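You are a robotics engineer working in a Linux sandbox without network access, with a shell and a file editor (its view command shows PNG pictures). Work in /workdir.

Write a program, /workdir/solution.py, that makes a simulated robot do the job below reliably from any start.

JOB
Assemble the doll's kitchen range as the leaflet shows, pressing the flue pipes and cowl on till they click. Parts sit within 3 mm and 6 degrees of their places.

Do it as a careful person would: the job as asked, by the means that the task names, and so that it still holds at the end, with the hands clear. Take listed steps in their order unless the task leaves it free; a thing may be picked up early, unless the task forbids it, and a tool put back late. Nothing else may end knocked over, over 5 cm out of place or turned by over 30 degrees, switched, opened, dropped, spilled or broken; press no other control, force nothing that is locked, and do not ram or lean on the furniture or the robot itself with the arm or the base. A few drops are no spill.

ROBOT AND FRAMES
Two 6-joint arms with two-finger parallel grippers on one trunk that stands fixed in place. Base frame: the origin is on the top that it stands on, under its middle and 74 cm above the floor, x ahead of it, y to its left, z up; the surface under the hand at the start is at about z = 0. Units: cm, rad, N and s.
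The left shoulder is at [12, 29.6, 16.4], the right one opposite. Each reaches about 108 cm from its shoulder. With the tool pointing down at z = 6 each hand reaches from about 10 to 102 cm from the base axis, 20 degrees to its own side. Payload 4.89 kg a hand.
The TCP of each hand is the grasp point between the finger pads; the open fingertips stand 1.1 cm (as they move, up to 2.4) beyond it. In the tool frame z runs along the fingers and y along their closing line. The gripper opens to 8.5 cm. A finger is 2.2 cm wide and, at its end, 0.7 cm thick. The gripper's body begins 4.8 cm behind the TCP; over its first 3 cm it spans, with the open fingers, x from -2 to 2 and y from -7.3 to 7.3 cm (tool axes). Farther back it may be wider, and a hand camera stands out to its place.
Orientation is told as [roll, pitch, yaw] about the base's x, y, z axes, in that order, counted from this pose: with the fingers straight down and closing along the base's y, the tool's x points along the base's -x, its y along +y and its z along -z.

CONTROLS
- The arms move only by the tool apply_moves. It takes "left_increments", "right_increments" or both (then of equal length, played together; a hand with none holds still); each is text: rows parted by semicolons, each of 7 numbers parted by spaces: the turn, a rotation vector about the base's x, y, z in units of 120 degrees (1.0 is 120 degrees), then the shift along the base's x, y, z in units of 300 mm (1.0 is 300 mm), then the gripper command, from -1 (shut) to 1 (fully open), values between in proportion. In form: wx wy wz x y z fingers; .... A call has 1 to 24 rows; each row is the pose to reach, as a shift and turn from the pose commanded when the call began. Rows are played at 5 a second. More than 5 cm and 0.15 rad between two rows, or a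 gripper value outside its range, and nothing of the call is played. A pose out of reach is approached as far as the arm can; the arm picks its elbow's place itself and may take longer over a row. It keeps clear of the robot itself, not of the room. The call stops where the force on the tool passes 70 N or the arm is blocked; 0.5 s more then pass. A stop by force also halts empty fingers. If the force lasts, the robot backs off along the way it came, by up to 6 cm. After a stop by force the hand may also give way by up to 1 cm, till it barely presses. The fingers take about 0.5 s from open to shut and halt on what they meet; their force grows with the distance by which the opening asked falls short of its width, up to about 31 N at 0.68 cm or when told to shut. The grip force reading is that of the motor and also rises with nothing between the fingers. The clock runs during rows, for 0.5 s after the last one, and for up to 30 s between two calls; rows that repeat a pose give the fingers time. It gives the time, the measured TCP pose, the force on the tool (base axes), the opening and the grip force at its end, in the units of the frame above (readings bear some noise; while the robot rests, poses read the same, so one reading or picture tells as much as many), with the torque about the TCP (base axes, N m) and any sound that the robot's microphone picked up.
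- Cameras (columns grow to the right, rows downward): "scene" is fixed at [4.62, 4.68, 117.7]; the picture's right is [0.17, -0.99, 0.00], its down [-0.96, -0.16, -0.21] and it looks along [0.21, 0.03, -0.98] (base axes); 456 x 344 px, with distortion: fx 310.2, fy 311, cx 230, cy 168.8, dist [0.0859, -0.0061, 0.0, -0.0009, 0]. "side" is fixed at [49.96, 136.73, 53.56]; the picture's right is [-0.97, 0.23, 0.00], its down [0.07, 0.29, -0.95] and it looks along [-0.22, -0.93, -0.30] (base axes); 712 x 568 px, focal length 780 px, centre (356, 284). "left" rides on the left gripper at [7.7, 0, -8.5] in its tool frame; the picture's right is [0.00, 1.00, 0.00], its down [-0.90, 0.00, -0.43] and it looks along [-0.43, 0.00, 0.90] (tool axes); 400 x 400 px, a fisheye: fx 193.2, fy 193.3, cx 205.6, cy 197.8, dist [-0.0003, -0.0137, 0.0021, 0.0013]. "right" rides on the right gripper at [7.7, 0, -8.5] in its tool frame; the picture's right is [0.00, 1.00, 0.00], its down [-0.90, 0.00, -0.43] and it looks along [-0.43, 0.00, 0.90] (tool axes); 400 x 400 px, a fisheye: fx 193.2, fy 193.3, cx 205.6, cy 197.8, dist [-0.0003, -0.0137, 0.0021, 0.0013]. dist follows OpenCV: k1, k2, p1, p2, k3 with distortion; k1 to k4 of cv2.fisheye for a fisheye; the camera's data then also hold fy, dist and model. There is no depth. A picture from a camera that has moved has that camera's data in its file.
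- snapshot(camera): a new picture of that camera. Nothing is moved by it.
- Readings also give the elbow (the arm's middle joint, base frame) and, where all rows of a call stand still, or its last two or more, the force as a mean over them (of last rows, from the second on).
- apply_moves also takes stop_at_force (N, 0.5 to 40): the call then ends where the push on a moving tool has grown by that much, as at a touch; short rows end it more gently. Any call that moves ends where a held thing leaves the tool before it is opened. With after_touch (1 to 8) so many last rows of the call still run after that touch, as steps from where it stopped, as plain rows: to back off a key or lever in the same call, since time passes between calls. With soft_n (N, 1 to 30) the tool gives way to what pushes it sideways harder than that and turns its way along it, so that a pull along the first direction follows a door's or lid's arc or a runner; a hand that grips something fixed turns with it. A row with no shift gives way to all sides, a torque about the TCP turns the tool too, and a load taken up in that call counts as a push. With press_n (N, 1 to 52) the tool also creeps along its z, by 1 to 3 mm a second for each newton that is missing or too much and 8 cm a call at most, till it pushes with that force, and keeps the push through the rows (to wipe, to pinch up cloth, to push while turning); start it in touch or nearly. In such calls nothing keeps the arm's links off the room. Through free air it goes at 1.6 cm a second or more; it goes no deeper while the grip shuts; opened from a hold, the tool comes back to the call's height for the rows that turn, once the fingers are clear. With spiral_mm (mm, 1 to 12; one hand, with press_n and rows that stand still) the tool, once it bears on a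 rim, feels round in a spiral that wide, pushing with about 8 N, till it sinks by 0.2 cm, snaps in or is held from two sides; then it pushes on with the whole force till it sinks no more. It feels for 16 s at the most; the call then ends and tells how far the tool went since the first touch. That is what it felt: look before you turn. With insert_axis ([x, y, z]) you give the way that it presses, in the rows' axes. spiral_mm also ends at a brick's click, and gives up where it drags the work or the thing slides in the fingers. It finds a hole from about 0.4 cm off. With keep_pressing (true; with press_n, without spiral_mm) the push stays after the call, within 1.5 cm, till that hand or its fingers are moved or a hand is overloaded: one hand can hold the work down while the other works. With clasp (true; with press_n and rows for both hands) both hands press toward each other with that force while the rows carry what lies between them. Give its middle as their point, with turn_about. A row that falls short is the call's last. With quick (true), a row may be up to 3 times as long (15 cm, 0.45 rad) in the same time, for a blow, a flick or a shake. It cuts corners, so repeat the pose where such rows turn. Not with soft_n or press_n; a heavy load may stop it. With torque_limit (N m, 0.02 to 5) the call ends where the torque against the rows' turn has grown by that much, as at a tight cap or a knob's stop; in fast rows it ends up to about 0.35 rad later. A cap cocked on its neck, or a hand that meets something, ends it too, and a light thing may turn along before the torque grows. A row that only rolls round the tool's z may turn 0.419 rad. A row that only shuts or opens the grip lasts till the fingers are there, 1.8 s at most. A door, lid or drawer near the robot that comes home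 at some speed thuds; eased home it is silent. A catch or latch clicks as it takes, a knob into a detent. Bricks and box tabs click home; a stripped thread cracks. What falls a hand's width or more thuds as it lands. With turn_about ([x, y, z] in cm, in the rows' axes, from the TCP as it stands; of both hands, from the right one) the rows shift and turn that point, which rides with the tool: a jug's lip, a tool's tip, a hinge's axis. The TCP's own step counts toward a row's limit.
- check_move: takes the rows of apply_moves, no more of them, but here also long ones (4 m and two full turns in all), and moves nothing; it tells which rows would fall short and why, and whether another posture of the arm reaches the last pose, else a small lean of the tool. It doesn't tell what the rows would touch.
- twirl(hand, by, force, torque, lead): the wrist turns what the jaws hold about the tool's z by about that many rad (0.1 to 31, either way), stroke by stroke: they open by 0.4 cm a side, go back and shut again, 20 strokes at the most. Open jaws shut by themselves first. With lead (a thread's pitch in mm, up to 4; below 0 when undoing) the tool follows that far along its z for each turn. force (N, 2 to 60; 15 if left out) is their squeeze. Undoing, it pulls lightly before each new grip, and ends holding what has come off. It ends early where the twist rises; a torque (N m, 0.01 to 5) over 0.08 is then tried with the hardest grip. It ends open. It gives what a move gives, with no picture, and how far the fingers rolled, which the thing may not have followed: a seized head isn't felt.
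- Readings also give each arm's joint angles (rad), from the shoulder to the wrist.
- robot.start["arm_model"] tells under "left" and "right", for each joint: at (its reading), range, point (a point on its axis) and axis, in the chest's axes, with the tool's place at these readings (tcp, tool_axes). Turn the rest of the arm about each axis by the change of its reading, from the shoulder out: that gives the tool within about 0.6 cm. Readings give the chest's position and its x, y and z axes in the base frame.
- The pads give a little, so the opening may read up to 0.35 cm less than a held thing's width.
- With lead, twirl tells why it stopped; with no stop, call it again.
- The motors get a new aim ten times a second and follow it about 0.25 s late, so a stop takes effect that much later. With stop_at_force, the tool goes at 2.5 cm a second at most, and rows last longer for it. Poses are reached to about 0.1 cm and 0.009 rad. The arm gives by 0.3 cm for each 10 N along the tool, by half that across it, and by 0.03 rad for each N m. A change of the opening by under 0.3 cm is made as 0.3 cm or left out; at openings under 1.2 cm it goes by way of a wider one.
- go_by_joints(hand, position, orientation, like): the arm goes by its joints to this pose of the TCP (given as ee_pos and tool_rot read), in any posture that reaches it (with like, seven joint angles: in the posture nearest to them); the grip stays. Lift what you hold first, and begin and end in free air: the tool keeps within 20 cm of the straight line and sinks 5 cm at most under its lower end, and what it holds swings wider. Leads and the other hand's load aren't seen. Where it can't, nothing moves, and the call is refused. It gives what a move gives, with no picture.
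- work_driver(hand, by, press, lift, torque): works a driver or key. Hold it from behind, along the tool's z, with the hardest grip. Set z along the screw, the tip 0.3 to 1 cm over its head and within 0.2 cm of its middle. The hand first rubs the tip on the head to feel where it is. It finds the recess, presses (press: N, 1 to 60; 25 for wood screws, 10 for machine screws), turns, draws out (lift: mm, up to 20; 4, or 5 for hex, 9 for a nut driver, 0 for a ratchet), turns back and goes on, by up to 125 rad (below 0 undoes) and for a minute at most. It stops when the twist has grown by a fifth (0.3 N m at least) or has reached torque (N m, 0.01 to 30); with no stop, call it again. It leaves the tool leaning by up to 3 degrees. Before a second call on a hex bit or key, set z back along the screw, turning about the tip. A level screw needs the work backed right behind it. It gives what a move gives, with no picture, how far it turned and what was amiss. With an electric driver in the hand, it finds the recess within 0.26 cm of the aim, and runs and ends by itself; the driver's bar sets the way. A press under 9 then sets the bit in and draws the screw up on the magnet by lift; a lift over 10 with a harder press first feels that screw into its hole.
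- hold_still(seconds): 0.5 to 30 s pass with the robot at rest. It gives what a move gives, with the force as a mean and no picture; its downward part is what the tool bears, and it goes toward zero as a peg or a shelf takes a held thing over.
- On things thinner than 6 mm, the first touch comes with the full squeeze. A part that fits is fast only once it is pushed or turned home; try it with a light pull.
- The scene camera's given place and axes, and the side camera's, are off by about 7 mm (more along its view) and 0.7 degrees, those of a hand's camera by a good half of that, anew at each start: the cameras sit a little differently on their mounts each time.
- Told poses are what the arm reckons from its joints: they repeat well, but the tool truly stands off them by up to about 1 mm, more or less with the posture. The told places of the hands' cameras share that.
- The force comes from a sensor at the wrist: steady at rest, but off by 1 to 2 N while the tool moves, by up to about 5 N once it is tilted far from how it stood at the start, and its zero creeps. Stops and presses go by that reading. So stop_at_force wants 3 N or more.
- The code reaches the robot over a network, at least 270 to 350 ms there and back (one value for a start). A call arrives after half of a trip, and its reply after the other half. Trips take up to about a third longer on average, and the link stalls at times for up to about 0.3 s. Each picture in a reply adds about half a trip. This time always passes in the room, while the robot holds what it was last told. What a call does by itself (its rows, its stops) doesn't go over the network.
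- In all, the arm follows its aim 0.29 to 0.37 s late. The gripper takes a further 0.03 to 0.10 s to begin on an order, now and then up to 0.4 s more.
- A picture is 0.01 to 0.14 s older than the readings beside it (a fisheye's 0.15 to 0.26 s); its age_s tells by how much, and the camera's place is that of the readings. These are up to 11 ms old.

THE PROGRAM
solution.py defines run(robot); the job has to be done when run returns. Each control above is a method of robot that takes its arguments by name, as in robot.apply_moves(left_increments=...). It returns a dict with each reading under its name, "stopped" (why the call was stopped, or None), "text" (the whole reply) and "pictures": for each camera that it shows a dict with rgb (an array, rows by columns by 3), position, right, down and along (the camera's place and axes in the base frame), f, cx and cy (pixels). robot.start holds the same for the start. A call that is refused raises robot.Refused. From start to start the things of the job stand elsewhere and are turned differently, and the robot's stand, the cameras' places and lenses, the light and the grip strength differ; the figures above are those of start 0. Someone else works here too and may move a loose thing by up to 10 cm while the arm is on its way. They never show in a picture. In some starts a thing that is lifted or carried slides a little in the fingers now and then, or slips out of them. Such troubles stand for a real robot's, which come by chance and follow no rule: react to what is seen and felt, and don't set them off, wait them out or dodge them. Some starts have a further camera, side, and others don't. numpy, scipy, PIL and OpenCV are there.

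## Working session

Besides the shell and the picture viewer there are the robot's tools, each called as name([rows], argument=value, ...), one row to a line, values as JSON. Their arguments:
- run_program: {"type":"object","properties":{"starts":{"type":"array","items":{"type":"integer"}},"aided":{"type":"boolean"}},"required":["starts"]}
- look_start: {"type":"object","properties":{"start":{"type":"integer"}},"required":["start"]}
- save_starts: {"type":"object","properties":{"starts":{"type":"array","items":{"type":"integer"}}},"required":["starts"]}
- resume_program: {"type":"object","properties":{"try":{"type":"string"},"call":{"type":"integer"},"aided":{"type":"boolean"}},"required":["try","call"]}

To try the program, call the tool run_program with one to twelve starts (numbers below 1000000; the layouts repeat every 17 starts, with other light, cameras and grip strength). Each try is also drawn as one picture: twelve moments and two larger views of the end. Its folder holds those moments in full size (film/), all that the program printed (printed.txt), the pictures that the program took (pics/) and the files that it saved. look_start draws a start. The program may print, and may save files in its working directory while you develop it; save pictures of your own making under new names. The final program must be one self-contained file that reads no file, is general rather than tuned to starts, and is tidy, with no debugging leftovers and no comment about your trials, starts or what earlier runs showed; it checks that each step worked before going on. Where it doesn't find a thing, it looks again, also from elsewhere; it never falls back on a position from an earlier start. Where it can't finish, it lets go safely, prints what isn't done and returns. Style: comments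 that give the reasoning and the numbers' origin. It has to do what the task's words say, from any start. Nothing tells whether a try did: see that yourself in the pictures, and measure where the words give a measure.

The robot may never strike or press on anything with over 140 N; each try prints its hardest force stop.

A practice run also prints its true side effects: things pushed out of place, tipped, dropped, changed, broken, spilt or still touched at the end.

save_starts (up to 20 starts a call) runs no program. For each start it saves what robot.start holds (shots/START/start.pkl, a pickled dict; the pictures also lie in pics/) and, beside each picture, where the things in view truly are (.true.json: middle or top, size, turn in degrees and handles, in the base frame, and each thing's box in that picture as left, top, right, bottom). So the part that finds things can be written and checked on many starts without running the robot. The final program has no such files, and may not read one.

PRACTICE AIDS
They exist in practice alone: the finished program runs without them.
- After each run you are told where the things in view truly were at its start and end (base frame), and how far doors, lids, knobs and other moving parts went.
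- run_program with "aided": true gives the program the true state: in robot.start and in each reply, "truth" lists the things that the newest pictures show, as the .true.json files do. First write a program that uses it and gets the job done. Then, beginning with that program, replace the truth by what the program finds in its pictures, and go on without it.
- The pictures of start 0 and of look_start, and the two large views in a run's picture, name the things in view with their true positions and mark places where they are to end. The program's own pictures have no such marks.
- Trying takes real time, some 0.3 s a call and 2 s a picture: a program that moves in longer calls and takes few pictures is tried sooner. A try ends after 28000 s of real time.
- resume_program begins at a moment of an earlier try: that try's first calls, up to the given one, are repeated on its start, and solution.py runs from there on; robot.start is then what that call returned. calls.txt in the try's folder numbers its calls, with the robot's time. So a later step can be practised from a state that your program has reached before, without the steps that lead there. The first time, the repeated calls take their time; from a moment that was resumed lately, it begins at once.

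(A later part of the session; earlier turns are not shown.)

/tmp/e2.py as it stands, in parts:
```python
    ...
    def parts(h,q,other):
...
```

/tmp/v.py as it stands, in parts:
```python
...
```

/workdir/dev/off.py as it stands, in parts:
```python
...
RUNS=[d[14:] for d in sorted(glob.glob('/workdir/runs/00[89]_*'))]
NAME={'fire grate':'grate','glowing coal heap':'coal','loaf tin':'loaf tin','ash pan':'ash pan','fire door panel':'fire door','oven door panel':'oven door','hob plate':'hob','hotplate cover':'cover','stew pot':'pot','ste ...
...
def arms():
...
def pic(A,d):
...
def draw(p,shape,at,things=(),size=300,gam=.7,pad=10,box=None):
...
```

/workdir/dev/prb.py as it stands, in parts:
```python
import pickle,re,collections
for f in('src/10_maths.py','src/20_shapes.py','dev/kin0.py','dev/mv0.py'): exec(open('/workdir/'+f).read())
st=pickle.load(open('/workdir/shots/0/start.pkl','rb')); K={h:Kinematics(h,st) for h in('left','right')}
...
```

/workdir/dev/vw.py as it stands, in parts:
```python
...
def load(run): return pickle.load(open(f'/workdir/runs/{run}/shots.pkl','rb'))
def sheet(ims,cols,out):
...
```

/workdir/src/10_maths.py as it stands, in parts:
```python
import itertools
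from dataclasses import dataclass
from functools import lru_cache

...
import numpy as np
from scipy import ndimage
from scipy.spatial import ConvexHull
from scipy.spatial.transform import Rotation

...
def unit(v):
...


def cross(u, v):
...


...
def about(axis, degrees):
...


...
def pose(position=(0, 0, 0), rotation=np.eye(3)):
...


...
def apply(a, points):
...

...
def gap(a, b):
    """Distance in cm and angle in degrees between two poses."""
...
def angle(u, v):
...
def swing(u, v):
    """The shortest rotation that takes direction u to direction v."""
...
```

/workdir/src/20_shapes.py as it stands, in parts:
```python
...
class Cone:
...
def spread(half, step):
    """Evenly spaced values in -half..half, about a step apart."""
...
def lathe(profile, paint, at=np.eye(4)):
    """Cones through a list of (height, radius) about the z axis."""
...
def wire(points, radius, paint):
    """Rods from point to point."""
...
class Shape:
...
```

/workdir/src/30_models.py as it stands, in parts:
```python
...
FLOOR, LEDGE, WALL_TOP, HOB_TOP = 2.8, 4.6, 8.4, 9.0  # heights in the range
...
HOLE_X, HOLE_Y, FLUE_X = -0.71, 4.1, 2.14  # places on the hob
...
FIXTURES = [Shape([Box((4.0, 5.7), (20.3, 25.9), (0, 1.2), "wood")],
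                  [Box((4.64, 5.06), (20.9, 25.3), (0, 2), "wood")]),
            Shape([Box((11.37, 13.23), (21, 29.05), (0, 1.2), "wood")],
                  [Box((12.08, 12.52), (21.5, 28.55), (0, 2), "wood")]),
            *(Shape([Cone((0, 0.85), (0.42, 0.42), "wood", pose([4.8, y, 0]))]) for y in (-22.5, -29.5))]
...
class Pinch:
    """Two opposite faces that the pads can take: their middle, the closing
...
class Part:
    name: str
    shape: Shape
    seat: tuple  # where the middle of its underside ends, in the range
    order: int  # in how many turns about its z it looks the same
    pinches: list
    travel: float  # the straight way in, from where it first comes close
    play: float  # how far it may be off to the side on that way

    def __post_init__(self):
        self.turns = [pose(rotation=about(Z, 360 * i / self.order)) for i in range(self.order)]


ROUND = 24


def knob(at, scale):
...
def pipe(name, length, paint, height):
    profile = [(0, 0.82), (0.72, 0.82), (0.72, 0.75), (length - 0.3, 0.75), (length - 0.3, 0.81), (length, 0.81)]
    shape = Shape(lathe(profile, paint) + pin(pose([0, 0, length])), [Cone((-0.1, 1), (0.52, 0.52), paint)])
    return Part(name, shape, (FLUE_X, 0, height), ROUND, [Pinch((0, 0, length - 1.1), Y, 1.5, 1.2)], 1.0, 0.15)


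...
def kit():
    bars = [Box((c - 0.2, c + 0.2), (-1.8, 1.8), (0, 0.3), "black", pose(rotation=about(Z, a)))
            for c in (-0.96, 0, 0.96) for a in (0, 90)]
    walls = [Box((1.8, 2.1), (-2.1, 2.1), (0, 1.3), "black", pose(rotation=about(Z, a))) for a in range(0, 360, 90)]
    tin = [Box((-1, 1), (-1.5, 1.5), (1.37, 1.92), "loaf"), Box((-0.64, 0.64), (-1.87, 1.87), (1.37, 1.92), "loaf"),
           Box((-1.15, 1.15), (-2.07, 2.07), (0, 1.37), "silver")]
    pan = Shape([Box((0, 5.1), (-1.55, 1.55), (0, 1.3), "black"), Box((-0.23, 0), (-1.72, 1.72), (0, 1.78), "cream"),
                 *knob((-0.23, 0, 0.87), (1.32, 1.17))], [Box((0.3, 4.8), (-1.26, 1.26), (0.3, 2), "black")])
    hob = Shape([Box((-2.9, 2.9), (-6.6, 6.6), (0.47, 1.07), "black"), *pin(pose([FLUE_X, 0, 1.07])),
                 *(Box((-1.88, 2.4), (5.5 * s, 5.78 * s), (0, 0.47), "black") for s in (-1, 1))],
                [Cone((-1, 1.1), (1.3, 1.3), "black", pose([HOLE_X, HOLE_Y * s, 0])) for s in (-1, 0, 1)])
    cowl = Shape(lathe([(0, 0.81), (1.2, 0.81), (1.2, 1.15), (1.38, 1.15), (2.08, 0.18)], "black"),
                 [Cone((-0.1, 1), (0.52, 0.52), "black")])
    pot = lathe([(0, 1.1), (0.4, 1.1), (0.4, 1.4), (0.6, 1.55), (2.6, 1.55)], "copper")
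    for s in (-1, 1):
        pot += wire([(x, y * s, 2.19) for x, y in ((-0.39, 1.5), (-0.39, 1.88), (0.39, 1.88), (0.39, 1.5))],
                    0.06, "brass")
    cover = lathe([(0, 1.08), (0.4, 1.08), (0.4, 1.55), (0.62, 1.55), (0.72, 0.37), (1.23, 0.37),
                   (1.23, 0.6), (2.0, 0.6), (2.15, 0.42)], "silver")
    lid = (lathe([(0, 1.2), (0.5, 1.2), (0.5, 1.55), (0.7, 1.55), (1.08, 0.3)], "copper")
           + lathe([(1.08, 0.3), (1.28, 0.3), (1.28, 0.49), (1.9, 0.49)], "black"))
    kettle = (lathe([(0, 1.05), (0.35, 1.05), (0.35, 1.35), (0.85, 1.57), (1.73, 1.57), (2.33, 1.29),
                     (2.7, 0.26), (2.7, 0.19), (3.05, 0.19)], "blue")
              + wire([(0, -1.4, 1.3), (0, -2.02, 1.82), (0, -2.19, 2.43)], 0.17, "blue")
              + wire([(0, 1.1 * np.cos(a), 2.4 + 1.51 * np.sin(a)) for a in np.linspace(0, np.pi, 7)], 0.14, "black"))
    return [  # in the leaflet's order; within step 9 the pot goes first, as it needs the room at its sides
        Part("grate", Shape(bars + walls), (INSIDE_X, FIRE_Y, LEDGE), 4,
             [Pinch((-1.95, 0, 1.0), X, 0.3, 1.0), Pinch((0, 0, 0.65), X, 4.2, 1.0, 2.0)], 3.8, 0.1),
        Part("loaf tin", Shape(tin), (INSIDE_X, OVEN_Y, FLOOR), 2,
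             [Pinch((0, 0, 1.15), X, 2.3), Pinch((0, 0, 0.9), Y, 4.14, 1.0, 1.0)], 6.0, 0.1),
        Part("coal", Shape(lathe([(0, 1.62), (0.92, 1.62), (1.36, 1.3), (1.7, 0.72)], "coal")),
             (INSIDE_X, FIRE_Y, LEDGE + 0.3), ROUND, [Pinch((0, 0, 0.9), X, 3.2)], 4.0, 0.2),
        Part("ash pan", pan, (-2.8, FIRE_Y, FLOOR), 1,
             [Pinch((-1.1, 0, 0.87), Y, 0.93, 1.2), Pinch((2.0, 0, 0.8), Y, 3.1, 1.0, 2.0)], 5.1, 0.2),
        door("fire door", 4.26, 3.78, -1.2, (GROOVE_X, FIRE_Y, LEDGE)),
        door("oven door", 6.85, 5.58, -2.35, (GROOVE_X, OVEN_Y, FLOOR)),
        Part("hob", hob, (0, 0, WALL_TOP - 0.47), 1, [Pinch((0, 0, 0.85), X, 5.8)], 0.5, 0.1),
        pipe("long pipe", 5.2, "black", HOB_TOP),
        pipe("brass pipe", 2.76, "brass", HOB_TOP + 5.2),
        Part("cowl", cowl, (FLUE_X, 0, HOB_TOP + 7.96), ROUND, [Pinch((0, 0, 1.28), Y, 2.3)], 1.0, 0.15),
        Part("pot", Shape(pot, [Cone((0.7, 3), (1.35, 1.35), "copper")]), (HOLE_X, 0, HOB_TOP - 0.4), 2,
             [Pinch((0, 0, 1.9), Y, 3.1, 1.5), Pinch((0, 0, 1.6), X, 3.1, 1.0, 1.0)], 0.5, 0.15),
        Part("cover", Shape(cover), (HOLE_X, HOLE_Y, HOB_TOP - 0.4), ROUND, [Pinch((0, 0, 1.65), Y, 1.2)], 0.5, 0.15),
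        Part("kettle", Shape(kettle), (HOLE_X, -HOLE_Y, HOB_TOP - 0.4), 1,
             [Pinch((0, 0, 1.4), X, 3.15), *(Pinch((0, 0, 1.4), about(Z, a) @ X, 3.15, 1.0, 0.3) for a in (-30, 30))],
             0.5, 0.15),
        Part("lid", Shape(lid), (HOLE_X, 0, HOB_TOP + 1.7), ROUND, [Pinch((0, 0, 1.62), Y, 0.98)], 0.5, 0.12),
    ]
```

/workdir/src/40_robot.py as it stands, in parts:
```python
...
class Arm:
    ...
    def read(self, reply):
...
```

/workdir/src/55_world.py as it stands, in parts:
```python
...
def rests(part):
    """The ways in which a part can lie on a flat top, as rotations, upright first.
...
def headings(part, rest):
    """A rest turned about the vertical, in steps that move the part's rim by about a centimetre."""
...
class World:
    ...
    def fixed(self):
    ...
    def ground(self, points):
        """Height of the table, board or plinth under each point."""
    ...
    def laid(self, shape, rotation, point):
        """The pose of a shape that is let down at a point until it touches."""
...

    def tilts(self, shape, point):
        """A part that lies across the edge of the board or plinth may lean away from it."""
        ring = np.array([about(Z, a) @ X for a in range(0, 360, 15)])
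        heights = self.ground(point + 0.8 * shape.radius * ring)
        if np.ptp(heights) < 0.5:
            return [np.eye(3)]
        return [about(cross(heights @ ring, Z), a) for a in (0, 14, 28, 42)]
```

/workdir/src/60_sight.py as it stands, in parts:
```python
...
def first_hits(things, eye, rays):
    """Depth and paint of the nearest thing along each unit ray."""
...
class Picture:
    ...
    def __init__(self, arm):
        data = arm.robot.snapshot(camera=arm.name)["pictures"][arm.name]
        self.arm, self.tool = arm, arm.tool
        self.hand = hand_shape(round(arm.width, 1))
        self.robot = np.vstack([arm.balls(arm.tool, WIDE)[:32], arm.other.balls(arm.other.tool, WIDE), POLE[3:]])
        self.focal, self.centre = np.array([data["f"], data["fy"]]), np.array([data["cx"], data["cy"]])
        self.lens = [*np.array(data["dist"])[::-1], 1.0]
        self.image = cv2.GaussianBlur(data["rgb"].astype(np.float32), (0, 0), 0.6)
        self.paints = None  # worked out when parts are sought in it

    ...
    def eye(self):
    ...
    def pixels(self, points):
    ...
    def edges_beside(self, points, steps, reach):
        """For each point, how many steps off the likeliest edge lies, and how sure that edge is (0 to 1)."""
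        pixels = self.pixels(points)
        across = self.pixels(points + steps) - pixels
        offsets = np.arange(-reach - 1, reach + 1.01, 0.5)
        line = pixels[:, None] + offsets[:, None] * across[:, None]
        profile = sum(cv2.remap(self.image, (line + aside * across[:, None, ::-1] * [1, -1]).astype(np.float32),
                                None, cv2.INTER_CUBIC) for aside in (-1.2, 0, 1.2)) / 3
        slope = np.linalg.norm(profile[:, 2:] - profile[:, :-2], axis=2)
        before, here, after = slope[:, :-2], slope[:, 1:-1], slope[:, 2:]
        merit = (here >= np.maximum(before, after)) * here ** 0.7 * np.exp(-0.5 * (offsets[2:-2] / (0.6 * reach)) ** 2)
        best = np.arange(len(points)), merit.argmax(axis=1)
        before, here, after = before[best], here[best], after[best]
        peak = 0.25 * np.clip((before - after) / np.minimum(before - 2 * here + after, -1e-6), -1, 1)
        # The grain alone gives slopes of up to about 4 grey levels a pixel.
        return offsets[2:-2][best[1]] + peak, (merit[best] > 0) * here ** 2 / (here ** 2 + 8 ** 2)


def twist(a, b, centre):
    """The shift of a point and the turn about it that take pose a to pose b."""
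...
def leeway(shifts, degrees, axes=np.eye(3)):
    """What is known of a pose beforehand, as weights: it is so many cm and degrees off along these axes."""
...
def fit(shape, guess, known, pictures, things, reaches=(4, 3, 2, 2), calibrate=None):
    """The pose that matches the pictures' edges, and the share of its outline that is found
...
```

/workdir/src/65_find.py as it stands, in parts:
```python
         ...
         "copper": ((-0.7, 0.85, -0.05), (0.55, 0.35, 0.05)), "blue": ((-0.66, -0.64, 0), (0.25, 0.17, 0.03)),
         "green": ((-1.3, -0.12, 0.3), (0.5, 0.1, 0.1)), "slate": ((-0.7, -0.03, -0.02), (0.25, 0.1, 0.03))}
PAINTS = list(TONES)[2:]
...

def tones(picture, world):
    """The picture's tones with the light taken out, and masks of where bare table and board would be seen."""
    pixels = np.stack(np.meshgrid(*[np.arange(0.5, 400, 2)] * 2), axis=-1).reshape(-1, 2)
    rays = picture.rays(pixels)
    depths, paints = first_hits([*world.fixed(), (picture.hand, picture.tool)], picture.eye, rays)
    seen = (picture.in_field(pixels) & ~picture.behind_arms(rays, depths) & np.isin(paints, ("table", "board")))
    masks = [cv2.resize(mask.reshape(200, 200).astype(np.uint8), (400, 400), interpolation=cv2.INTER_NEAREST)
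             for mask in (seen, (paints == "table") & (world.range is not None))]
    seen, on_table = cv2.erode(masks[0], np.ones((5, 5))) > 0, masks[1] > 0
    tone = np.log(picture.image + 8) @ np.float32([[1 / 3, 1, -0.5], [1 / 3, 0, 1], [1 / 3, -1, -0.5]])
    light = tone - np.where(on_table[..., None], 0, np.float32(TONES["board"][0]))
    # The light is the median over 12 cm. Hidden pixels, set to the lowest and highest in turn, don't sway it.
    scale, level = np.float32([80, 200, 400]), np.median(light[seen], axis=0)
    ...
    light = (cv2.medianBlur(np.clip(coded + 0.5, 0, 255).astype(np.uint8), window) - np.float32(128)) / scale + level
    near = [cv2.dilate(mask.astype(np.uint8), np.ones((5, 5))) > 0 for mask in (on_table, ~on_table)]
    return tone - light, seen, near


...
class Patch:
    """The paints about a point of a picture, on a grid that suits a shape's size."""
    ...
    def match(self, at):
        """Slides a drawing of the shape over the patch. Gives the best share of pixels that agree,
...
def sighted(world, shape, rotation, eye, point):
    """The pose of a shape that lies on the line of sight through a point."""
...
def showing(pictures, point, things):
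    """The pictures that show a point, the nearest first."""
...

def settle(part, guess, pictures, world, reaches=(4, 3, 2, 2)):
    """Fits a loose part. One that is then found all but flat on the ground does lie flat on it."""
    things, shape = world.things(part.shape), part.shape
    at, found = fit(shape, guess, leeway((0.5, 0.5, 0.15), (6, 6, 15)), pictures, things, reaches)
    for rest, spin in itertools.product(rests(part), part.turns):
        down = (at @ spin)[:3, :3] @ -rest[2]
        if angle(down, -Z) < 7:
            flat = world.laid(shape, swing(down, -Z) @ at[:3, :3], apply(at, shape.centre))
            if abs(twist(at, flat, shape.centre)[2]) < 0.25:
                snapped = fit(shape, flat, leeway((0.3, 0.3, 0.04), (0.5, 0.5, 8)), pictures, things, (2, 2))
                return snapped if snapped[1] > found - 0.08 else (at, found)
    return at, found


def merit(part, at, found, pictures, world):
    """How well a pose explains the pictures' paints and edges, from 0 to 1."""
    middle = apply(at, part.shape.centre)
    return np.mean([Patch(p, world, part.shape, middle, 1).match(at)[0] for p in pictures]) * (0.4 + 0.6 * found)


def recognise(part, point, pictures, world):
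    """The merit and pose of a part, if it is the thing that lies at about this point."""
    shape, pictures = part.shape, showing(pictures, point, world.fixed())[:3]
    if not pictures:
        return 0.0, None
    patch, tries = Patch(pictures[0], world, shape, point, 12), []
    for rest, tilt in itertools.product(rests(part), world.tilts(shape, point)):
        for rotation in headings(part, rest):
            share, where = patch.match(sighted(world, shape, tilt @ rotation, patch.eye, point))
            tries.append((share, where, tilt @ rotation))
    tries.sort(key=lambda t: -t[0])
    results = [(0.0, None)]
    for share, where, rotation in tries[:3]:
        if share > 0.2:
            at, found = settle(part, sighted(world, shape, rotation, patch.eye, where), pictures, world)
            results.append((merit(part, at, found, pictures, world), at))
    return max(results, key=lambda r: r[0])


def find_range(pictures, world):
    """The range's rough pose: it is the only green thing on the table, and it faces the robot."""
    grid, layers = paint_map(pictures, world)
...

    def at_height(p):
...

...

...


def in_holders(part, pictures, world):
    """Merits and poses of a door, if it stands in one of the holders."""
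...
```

View /tmp/a.png

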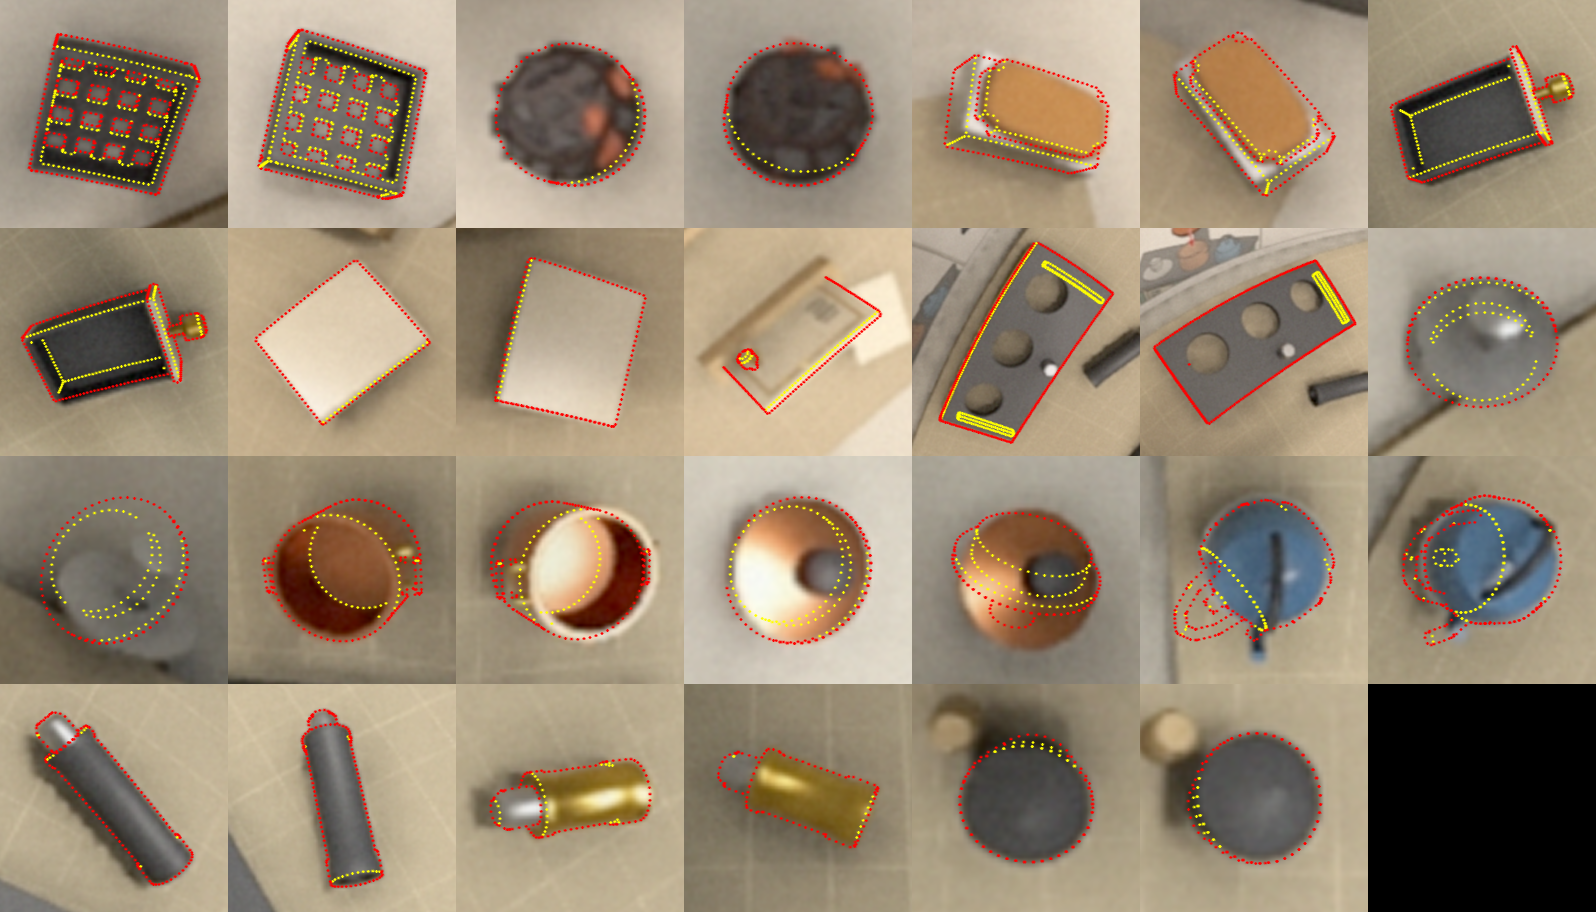

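```bash
cd /workdir && python3 - <<'E'
s=open('src/30_models.py').read()
s=s.replace('(20.9, 25.3), (0, 2)','(20.9, 25.3), (0, 1.203)').replace('(21.5, 28.55), (0, 2)','(21.5, 28.55), (0, 1.203)')
s=s.replace('Cone((-0.1, 1), (0.52, 0.52)','Cone((-0.003, 1), (0.52, 0.52)').replace('(-1.26, 1.26), (0.3, 2)','(-1.26, 1.26), (0.3, 1.303)')
s=s.replace('Cone((-1, 1.1), (1.3, 1.3)','Cone((0.467, 1.073), (1.3, 1.3)').replace('Cone((0.7, 3), (1.35, 1.35)','Cone((0.7, 2.603), (1.35, 1.35)')
open('src/30_models.py','w').write(s)

s=open('src/55_world.py').read()
a=s.index('    def tilts(')
s=s[:a]+'''    def tilts(self, shape, point, step):
        """A part that lies across the edge of the board or plinth may lean away from it."""
        ring = np.array([about(Z, a) @ X for a in range(0, 360, 10)])
        heights = self.ground(point + shape.radius * ring)
        if np.ptp(heights) < 0.5:
            return [np.eye(3)]
        return [about(cross(heights @ ring, Z), a) for a in range(0, 52, step)]

    def leanings(self, shape, rotation, point):
        """The tilts at which it lies lowest there, as poses."""
        poses = [self.laid(shape, tilt @ rotation, point) for tilt in self.tilts(shape, point, 2)]
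        heights = np.array([apply(at, shape.centre)[2] for at in poses])
        return [poses[i] for i in np.flatnonzero(heights == ndimage.minimum_filter1d(heights, 9))]


'''
open('src/55_world.py','w').write(s)

s=open('src/65_find.py').read()
a=s.index('    # The light is the median over 12'); b=s.index('    near = [cv2.dilate')
s=s[:a]+'''    rough = local_median(light, seen, 201)
    if world.range is not None:
        # Then over 10 cm, with dark pixels counted a quarter: the hob would fill most of that.
        counted = seen & ((light - rough)[..., 0] > -0.4) | seen & (np.arange(400) % 4 == 0)
        rough = local_median(light, counted, int(5 * picture.focal[0] / (picture.eye[2] + 2)) * 2 + 1)
'''+s[b:]
s=s.replace("return tone - light, seen, near","return tone - rough, seen, near")
s=s.replace('''def tones(picture, world):''','''def local_median(tone, counted, window):
    """The other pixels are set to the lowest and the highest value in turn, which doesn't sway it."""
    scale, level = np.float32([80, 200, 400]), np.median(tone[counted], axis=0)
    others = (np.cumsum(~counted).reshape(400, 400, 1) % 2) * 255
    coded = np.clip(np.where(counted[..., None], (tone - level) * scale + 128.5, others), 0, 255)
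    return (cv2.medianBlur(np.uint8(coded), window) - np.float32(128)) / scale + level


def tones(picture, world):''')
a=s.index('def settle('); b=s.index('def find_range')
s=s[:a]+'''def settle(part, guess, pictures, world, reaches=(4, 3, 2, 2)):
    """Fits a loose part. Where that comes near to a way in which it can lie, it does lie so."""
    things, shape = world.things(part.shape), part.shape
    at, found = fit(shape, guess, leeway((0.5, 0.5, 0.15), (6, 6, 15)), pictures, things, reaches)
    lying = []
    for rest in rests(part):
        down = min(((at @ spin)[:3, :3] @ -rest[2] for spin in part.turns), key=lambda d: d[2])
        if down[2] < -0.5:
            lying += world.leanings(shape, swing(down, -Z) @ at[:3, :3], apply(at, shape.centre))
    guess = min(lying, key=lambda p: gap(p, at)[1], default=None)
    if guess is None or gap(guess, at)[1] > 15 or abs(twist(at, guess, shape.centre)[2]) > 0.3:
        return at, found
    slack = 0.5 if len(world.tilts(shape, apply(at, shape.centre), 30)) == 1 else 2
    snapped = fit(shape, guess, leeway((0.3, 0.3, 0.04), (slack, slack, 8)), pictures, things, (3, 2))
    return snapped if snapped[1] > found - 0.08 else (at, found)


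def merit(part, at, found, pictures, world):
    """How well a pose explains the pictures' paints and edges, from 0 to 1. Some
    parts look much the same upside down, and few do lie so: that counts for less."""
    middle = apply(at, part.shape.centre)
    paint = np.mean([Patch(p, world, part.shape, middle, 1).match(at)[0] for p in pictures])
    usual = at[2, 2] > 0.6 or "door" in part.name or "pipe" in part.name
    return paint * (0.3 + 0.7 * found) * (1 if usual else 0.85)


def recognise(part, point, pictures, world):
    """The merit and pose of a part, if it is the thing that lies at about this point."""
    shape, pictures = part.shape, showing(pictures, point, world.fixed())[:3]
    if not pictures:
        return 0.0, None
    patch, tries = Patch(pictures[0], world, shape, point, 12), []
    for rest, tilt in itertools.product(rests(part), world.tilts(shape, point, 14)):
        matches = [(*patch.match(sighted(world, shape, tilt @ rotation, patch.eye, point)), tilt @ rotation)
                   for rotation in headings(part, rest)]
        tries += [(*match, rest is rests(part)[0]) for match in sorted(matches, key=lambda m: -m[0])[:2]]
    tries.sort(key=lambda t: -t[0])
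    results = [(0.0, None)]
    for share, where, rotation, _ in [t for t in tries if t[3]][:2] + [t for t in tries if not t[3]][:3]:
        if share > max(0.2, 0.7 * tries[0][0]):
            at, found = settle(part, sighted(world, shape, rotation, patch.eye, where), pictures, world)
            results.append((merit(part, at, found, pictures, world), at))
    return max(results, key=lambda r: r[0])


'''+s[b:]
open('src/65_find.py','w').write(s)

s=open('src/60_sight.py').read()
s=s.replace('''        self.paints = None''','''        self.grain = 1 + 3 * np.median(np.linalg.norm(np.diff(self.image[60:220, 80:320], axis=0), axis=2))
        self.paints = None''')
s=s.replace('''        # The grain alone gives slopes of up to about 4 grey levels a pixel.
''','').replace("here ** 2 + 8 ** 2","here ** 2 + self.grain ** 2")
open('src/60_sight.py','w').write(s)
E
echo "print([round(p.grain,1) for p in P[::4]])" >> /tmp/v.py; ./py /tmp/v.py 38
```

```text
grate 0.74 0.8 [ 0.04  0.04 -0.13] 1 0 1.0
coal 0.62 0.76 [-0.01  0.05 -0.04] 0 0 0.6
loaf tin 0.48 0.59 [-0.12  0.09 -0.16] 2 0 1.0
ash pan 0.6 0.65 [-0.05 -0.04 -0.03] 1 0 1.0
fire door 0.73 0.83 [-0.03 -0.07 -0.04] 89 90 0.6
oven door 0.16 0.69 [-0.   -0.01 -0.01] 2 0 0.2
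hob 0.4 0.72 [ 0.01 -0.01  0.04] 0 0 2.0
cover 0.41 0.57 [-0.08  0.2  -0.03] 31 30 0.8
pot 0.44 0.44 [-0.01  0.2  -0.06] 1 0 1.1
lid 0.55 0.79 [-0.13  0.04 -0.06] 0 0 0.7
kettle 0.44 0.53 [ 0.72  0.02 -0.24] 49 0 5.3
long pipe 0.7 0.87 [-0.08  0.1   0.02] 90 89 0.6
brass pipe 0.62 0.7 [-0.    0.18  0.01] 90 88 0.5
cowl 0.75 0.9 [-0.09  0.15 -0.06] 0 0 0.7
[np.float32(7.8), np.float32(6.1), np.float32(6.5), np.float32(6.5), np.float32(7.8), np.float32(7.3), np.float32(5.6), np.float32(5.9)]
```

View /tmp/a.png

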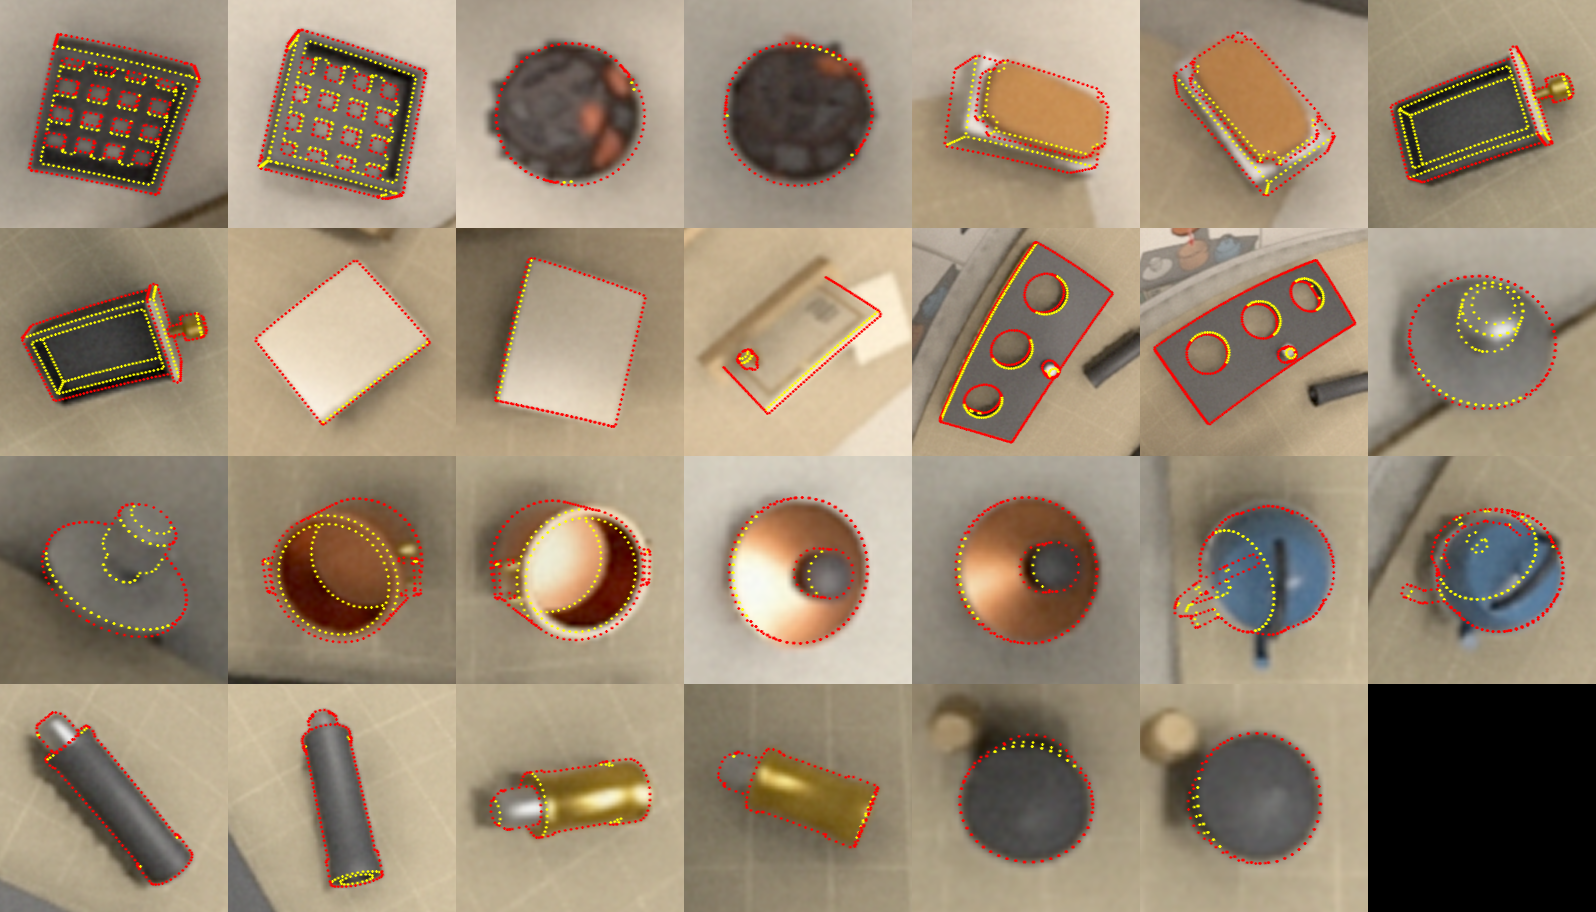

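```bash
cd /workdir && cat > /tmp/v2.py <<'E'
exec(open('dev/off.py').read())
cal=pickle.load(open('dev/cal.pkl','rb')); K=kit(); parts={p.name:p for p in K}; ims=[]
for run in RUNS[4:]:
    A=arms(); W=World(); W.range=cal[run,'at']
    for h,a in A.items(): a.mount=cal[run,h]
    for n in('stew pot','tiny kettle'):
        Q=[pic(A,d) for d in load(run) if d['tag']=='close:'+n]; part=parts[NAME[n]]; t=Q[-1].d['truth'][n]
        at,f=settle(part,W.laid(part.shape,about(Z,t['yaw']+90),np.array(t['centre'])),Q,W)
        for p in Q[:2] if n=='stew pot' else Q[:1]:
            o=p.outline; im=draw(p,part.shape,at,size=200,pad=6); p.outline=lambda *a:(np.zeros((0,3)),[],[]); ims+=[draw(p,part.shape,at,size=200,pad=6)]+([im] if p is Q[0] else []); p.outline=o
sheet(ims[:50],10,'/tmp/a.png')
E
./py /tmp/v2.py
```

```text
(no output)
```

View /tmp/a.png

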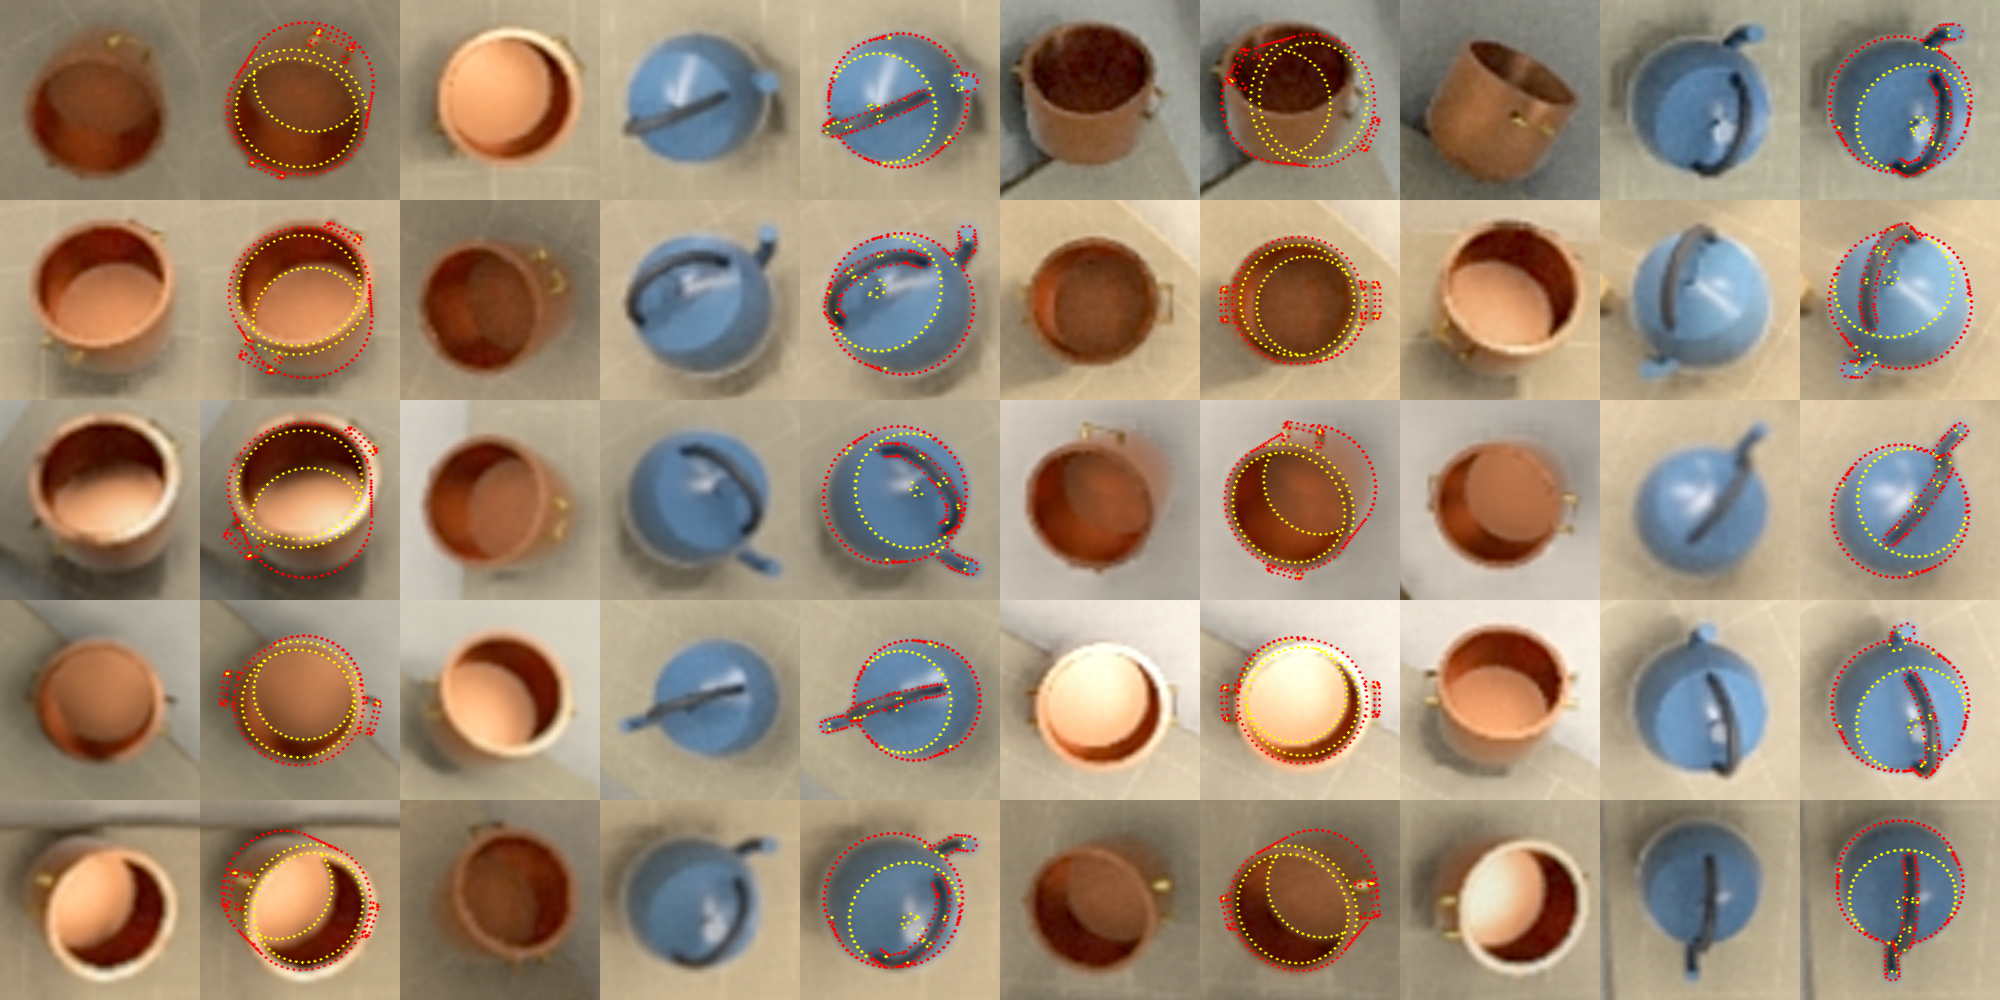

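```bash
cd /workdir && python3 - <<'E'
s=open('src/30_models.py').read()
s=s.replace('''    play: float  # how far it may be off to the side on that way

    def __post_init__(self):
        self.turns = [pose(rotation=about(Z, 360 * i / self.order)) for i in range(self.order)]
''','''    play: float  # how far it may be off to the side on that way
    wires: list = ()  # thin handles on a round body; only they tell how it is turned

    def __post_init__(self):
        self.turns = [pose(rotation=about(Z, 360 * i / self.order)) for i in range(self.order)]
        self.plain = replace(self, order=ROUND, wires=()) if self.wires else self
        if self.wires:
            self.shape = Shape(self.shape.solids + self.wires, self.shape.holes)
''')
a=s.index('    pot = lathe('); b=s.index('    cover = lathe(')
s=s[:a]+'''    pot = Shape(lathe([(0, 1.1), (0.4, 1.1), (0.4, 1.4), (0.6, 1.55), (2.6, 1.55)], "copper"),
                [Cone((0.7, 2.603), (1.35, 1.35), "lining")])
    handle = np.array([(-0.39, 1.55, 2.19), (-0.39, 1.88, 2.19), (0.39, 1.88, 2.19), (0.39, 1.55, 2.19)])
'''+s[b:]
a=s.index('    kettle = (lathe('); b=s.index('    return [  # in the leaf')
s=s[:a]+'''    kettle = lathe([(0, 1.05), (0.35, 1.05), (0.35, 1.35), (0.85, 1.57), (1.73, 1.57), (2.33, 1.29), (2.75, 0.2)], "blue")
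    spout = wire([(0, -1.55, 1.4), (0, -2.02, 1.82), (0, -2.19, 2.43)], 0.17, "blue")
    bow = wire([(0, 1.1 * np.cos(a), 2.4 + 1.51 * np.sin(a)) for a in np.linspace(0, np.pi, 7)], 0.14, "black")
'''+s[b:]
s=s.replace('''        Part("pot", Shape(pot, [Cone((0.7, 3), (1.35, 1.35), "copper")]), (HOLE_X, 0, HOB_TOP - 0.4), 2,
             [Pinch((0, 0, 1.9), Y, 3.1, 1.5), Pinch((0, 0, 1.6), X, 3.1, 1.0, 1.0)], 0.5, 0.15),''','''        Part("pot", pot, (HOLE_X, 0, HOB_TOP - 0.4), 2,
             [Pinch((0, 0, 1.9), Y, 3.1, 1.5), Pinch((0, 0, 1.6), X, 3.1, 1.0, 1.0)], 0.5, 0.15,
             wire(handle, 0.06, "brass") + wire(handle * [1, -1, 1], 0.06, "brass")),''')
s=s.replace('''             0.5, 0.15),
        Part("lid"''','''             0.5, 0.15, spout + bow),
        Part("lid"''')
open('src/30_models.py','w').write(s)
s=open('src/10_maths.py').read()
s=s.replace("import dataclass\n","import dataclass, replace\n").replace("from scipy import ndimage\n","from scipy import ndimage\nfrom scipy.optimize import linear_sum_assignment\n")
open('src/10_maths.py','w').write(s)

s=open('src/65_find.py').read()
s=s.replace('''         "green": (''','''         "lining": ((-1, 1.1, -0.08), (0.7, 0.45, 0.07)),
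         "green": (''')
s=s.replace('''    tone = np.log(picture.image + 8) @ np.float32([[1 / 3, 1, -0.5], [1 / 3, 0, 1], [1 / 3, -1, -0.5]])
''','''    tone = tone_of(picture.image)
''').replace('''def local_median(''','''def tone_of(colours):
    return np.log(colours + 8) @ np.float32([[1 / 3, 1, -0.5], [1 / 3, 0, 1], [1 / 3, -1, -0.5]])


def local_median(''')
a=s.index('def settle('); b=s.index('def find_range')
t=s[a:b]
t=t.replace("things, shape = world.things(part.shape), part.shape\n","things, part = world.things(part.shape), part.plain\n    shape = part.shape\n")
t=t.replace('''    middle = apply(at, part.shape.centre)
    paint = np.mean([Patch(p, world, part.shape, middle, 1).match(at)[0] for p in pictures])''','''    shape = part.plain.shape
    paint = np.mean([Patch(p, world, shape, apply(at, shape.centre), 1).match(at)[0] for p in pictures])''')
t=t.replace("shape, pictures = part.shape, showing(","plain, shape, pictures = part.plain, part.plain.shape, showing(").replace("product(rests(part), world.tilts","product(rests(plain), world.tilts").replace("headings(part, rest)]","headings(plain, rest)]").replace("rests(part)[0])","rests(plain)[0])")
t=t.replace('''def merit(''','''def spun(part, at, pictures):
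    """Turns a round part about its axis to where its wires stand out most from what lies beside them."""
    if not part.wires:
        return at
    marks = np.vstack([apply(rod.at, spread(rod.half[2], 0.1)[:, None] * Z) for rod in part.wires])
    spins = [pose(rotation=about(Z, a)) for a in range(0, 360, 2)]
    points, score = np.array([apply(at @ spin, marks) for spin in spins]), np.zeros(len(spins))
    for picture in pictures:
        away = (points - picture.eye).reshape(-1, 3)
        front = first_hits([(part.plain.shape, at), (picture.hand, picture.tool)], picture.eye, unit(away))[0]
        seen = (front > np.linalg.norm(away, axis=1)).reshape(len(spins), -1)
        tone = tone_of(cv2.remap(picture.image, np.float32(picture.pixels(points)), None, cv2.INTER_LINEAR))
        odd = (tone - ndimage.median_filter(tone, (25, 1, 1), mode="wrap")) / (0.1, 0.1, 0.02)
        score += (np.minimum(np.linalg.norm(odd, axis=2), 4) * seen).sum(axis=1) / np.linalg.norm(away[0]) ** 2
    return at @ spins[ndimage.gaussian_filter1d(score, 1, mode="wrap").argmax()]


def merit(''')
s=s[:a]+t+s[b:]
open('src/65_find.py','w').write(s)
E
cat > dev/t_close.py <<'E'
exec(open('dev/off.py').read())
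cal=pickle.load(open('dev/cal.pkl','rb')); K=kit(); parts={p.name:p for p in K}; ims=[]
for n,k in NAME.items():
  if k not in sys.argv[1:] and len(sys.argv)>1: continue
  o=[]
  for run in RUNS[4:]:
    A=arms(); W=World(); W.range=cal[run,'at']
    for h,a in A.items(): a.mount=cal[run,h]
    Q=[pic(A,d) for d in load(run) if d['tag']=='close:'+n]; part=parts[k]
    if not Q: continue
    t=Q[-1].d['truth'][n]; c=np.array(t['centre'])
    if Q[0].d['truth'][n]['centre']!=t['centre']: Q=Q[1:]
    s,at=recognise(part,c,Q,W) if k!='oven door' else max(in_holders(part,Q,W),key=lambda r:r[0])
    if at is None: o.append(run[9:]+':none'); continue
    at=spun(part,at,Q)
    f=fit(part.plain.shape,at,leeway(.001,.01),Q,W.things(),(2,))[1]
    yaw=(np.degrees(np.arctan2(at[1,0],at[0,0]))-t['yaw']-90+180/part.order)%(360/part.order)-180/part.order if part.order<9 else 0
    if 'pipe' in k: yaw=(np.degrees(np.arctan2(at[1,2],at[0,2]))-t['yaw']+90+90)%180-90
    if k=='fire door': yaw=(np.degrees(np.arctan2(at[1,2],at[0,2]))-t['yaw']+90+90)%180-90
    o.append('%s:%d/%d d%.1f t%d(%d) y%d'%(run[9:],s*100,f*100,np.linalg.norm((apply(at,part.shape.centre)-c)[:2]),angle(at[:3,2],Z),t['tilt'],yaw))
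    ims+=[draw(p,part.shape,at,W.things(),size=200) for p in Q]
  print(k,' | '.join(o),flush=True)
if len(sys.argv)>1: sheet(ims,8,'/tmp/a.png')
E
export OMP_NUM_THREADS=1 OPENBLAS_NUM_THREADS=1; time ./py dev/t_close.py
```

```text
Traceback (most recent call last):
  File "/workdir/dev/t_close.py", line 2, in <module>
    cal=pickle.load(open('dev/cal.pkl','rb')); K=kit(); parts={p.name:p for p in K}; ims=[]
                                                 ~~~^^
  File "/workdir/src/30_models.py", line 143, in kit
    Part("pot", Shape(pot, [Cone((0.7, 2.603), (1.35, 1.35), "copper")]), (HOLE_X, 0, HOB_TOP - 0.4), 2,
                ~~~~~^^^^^^^^^^^^^^^^^^^^^^^^^^^^^^^^^^^^^^^^^^^^^^^^^^^
  File "/workdir/src/20_shapes.py", line 125, in __init__
    self.solids, self.holes, self.step = list(solids), list(holes), step
                                         ~~~~^^^^^^^^
TypeError: 'Shape' object is not iterable

real	0m0.468s
user	0m0.410s
sys	0m0.037s
```

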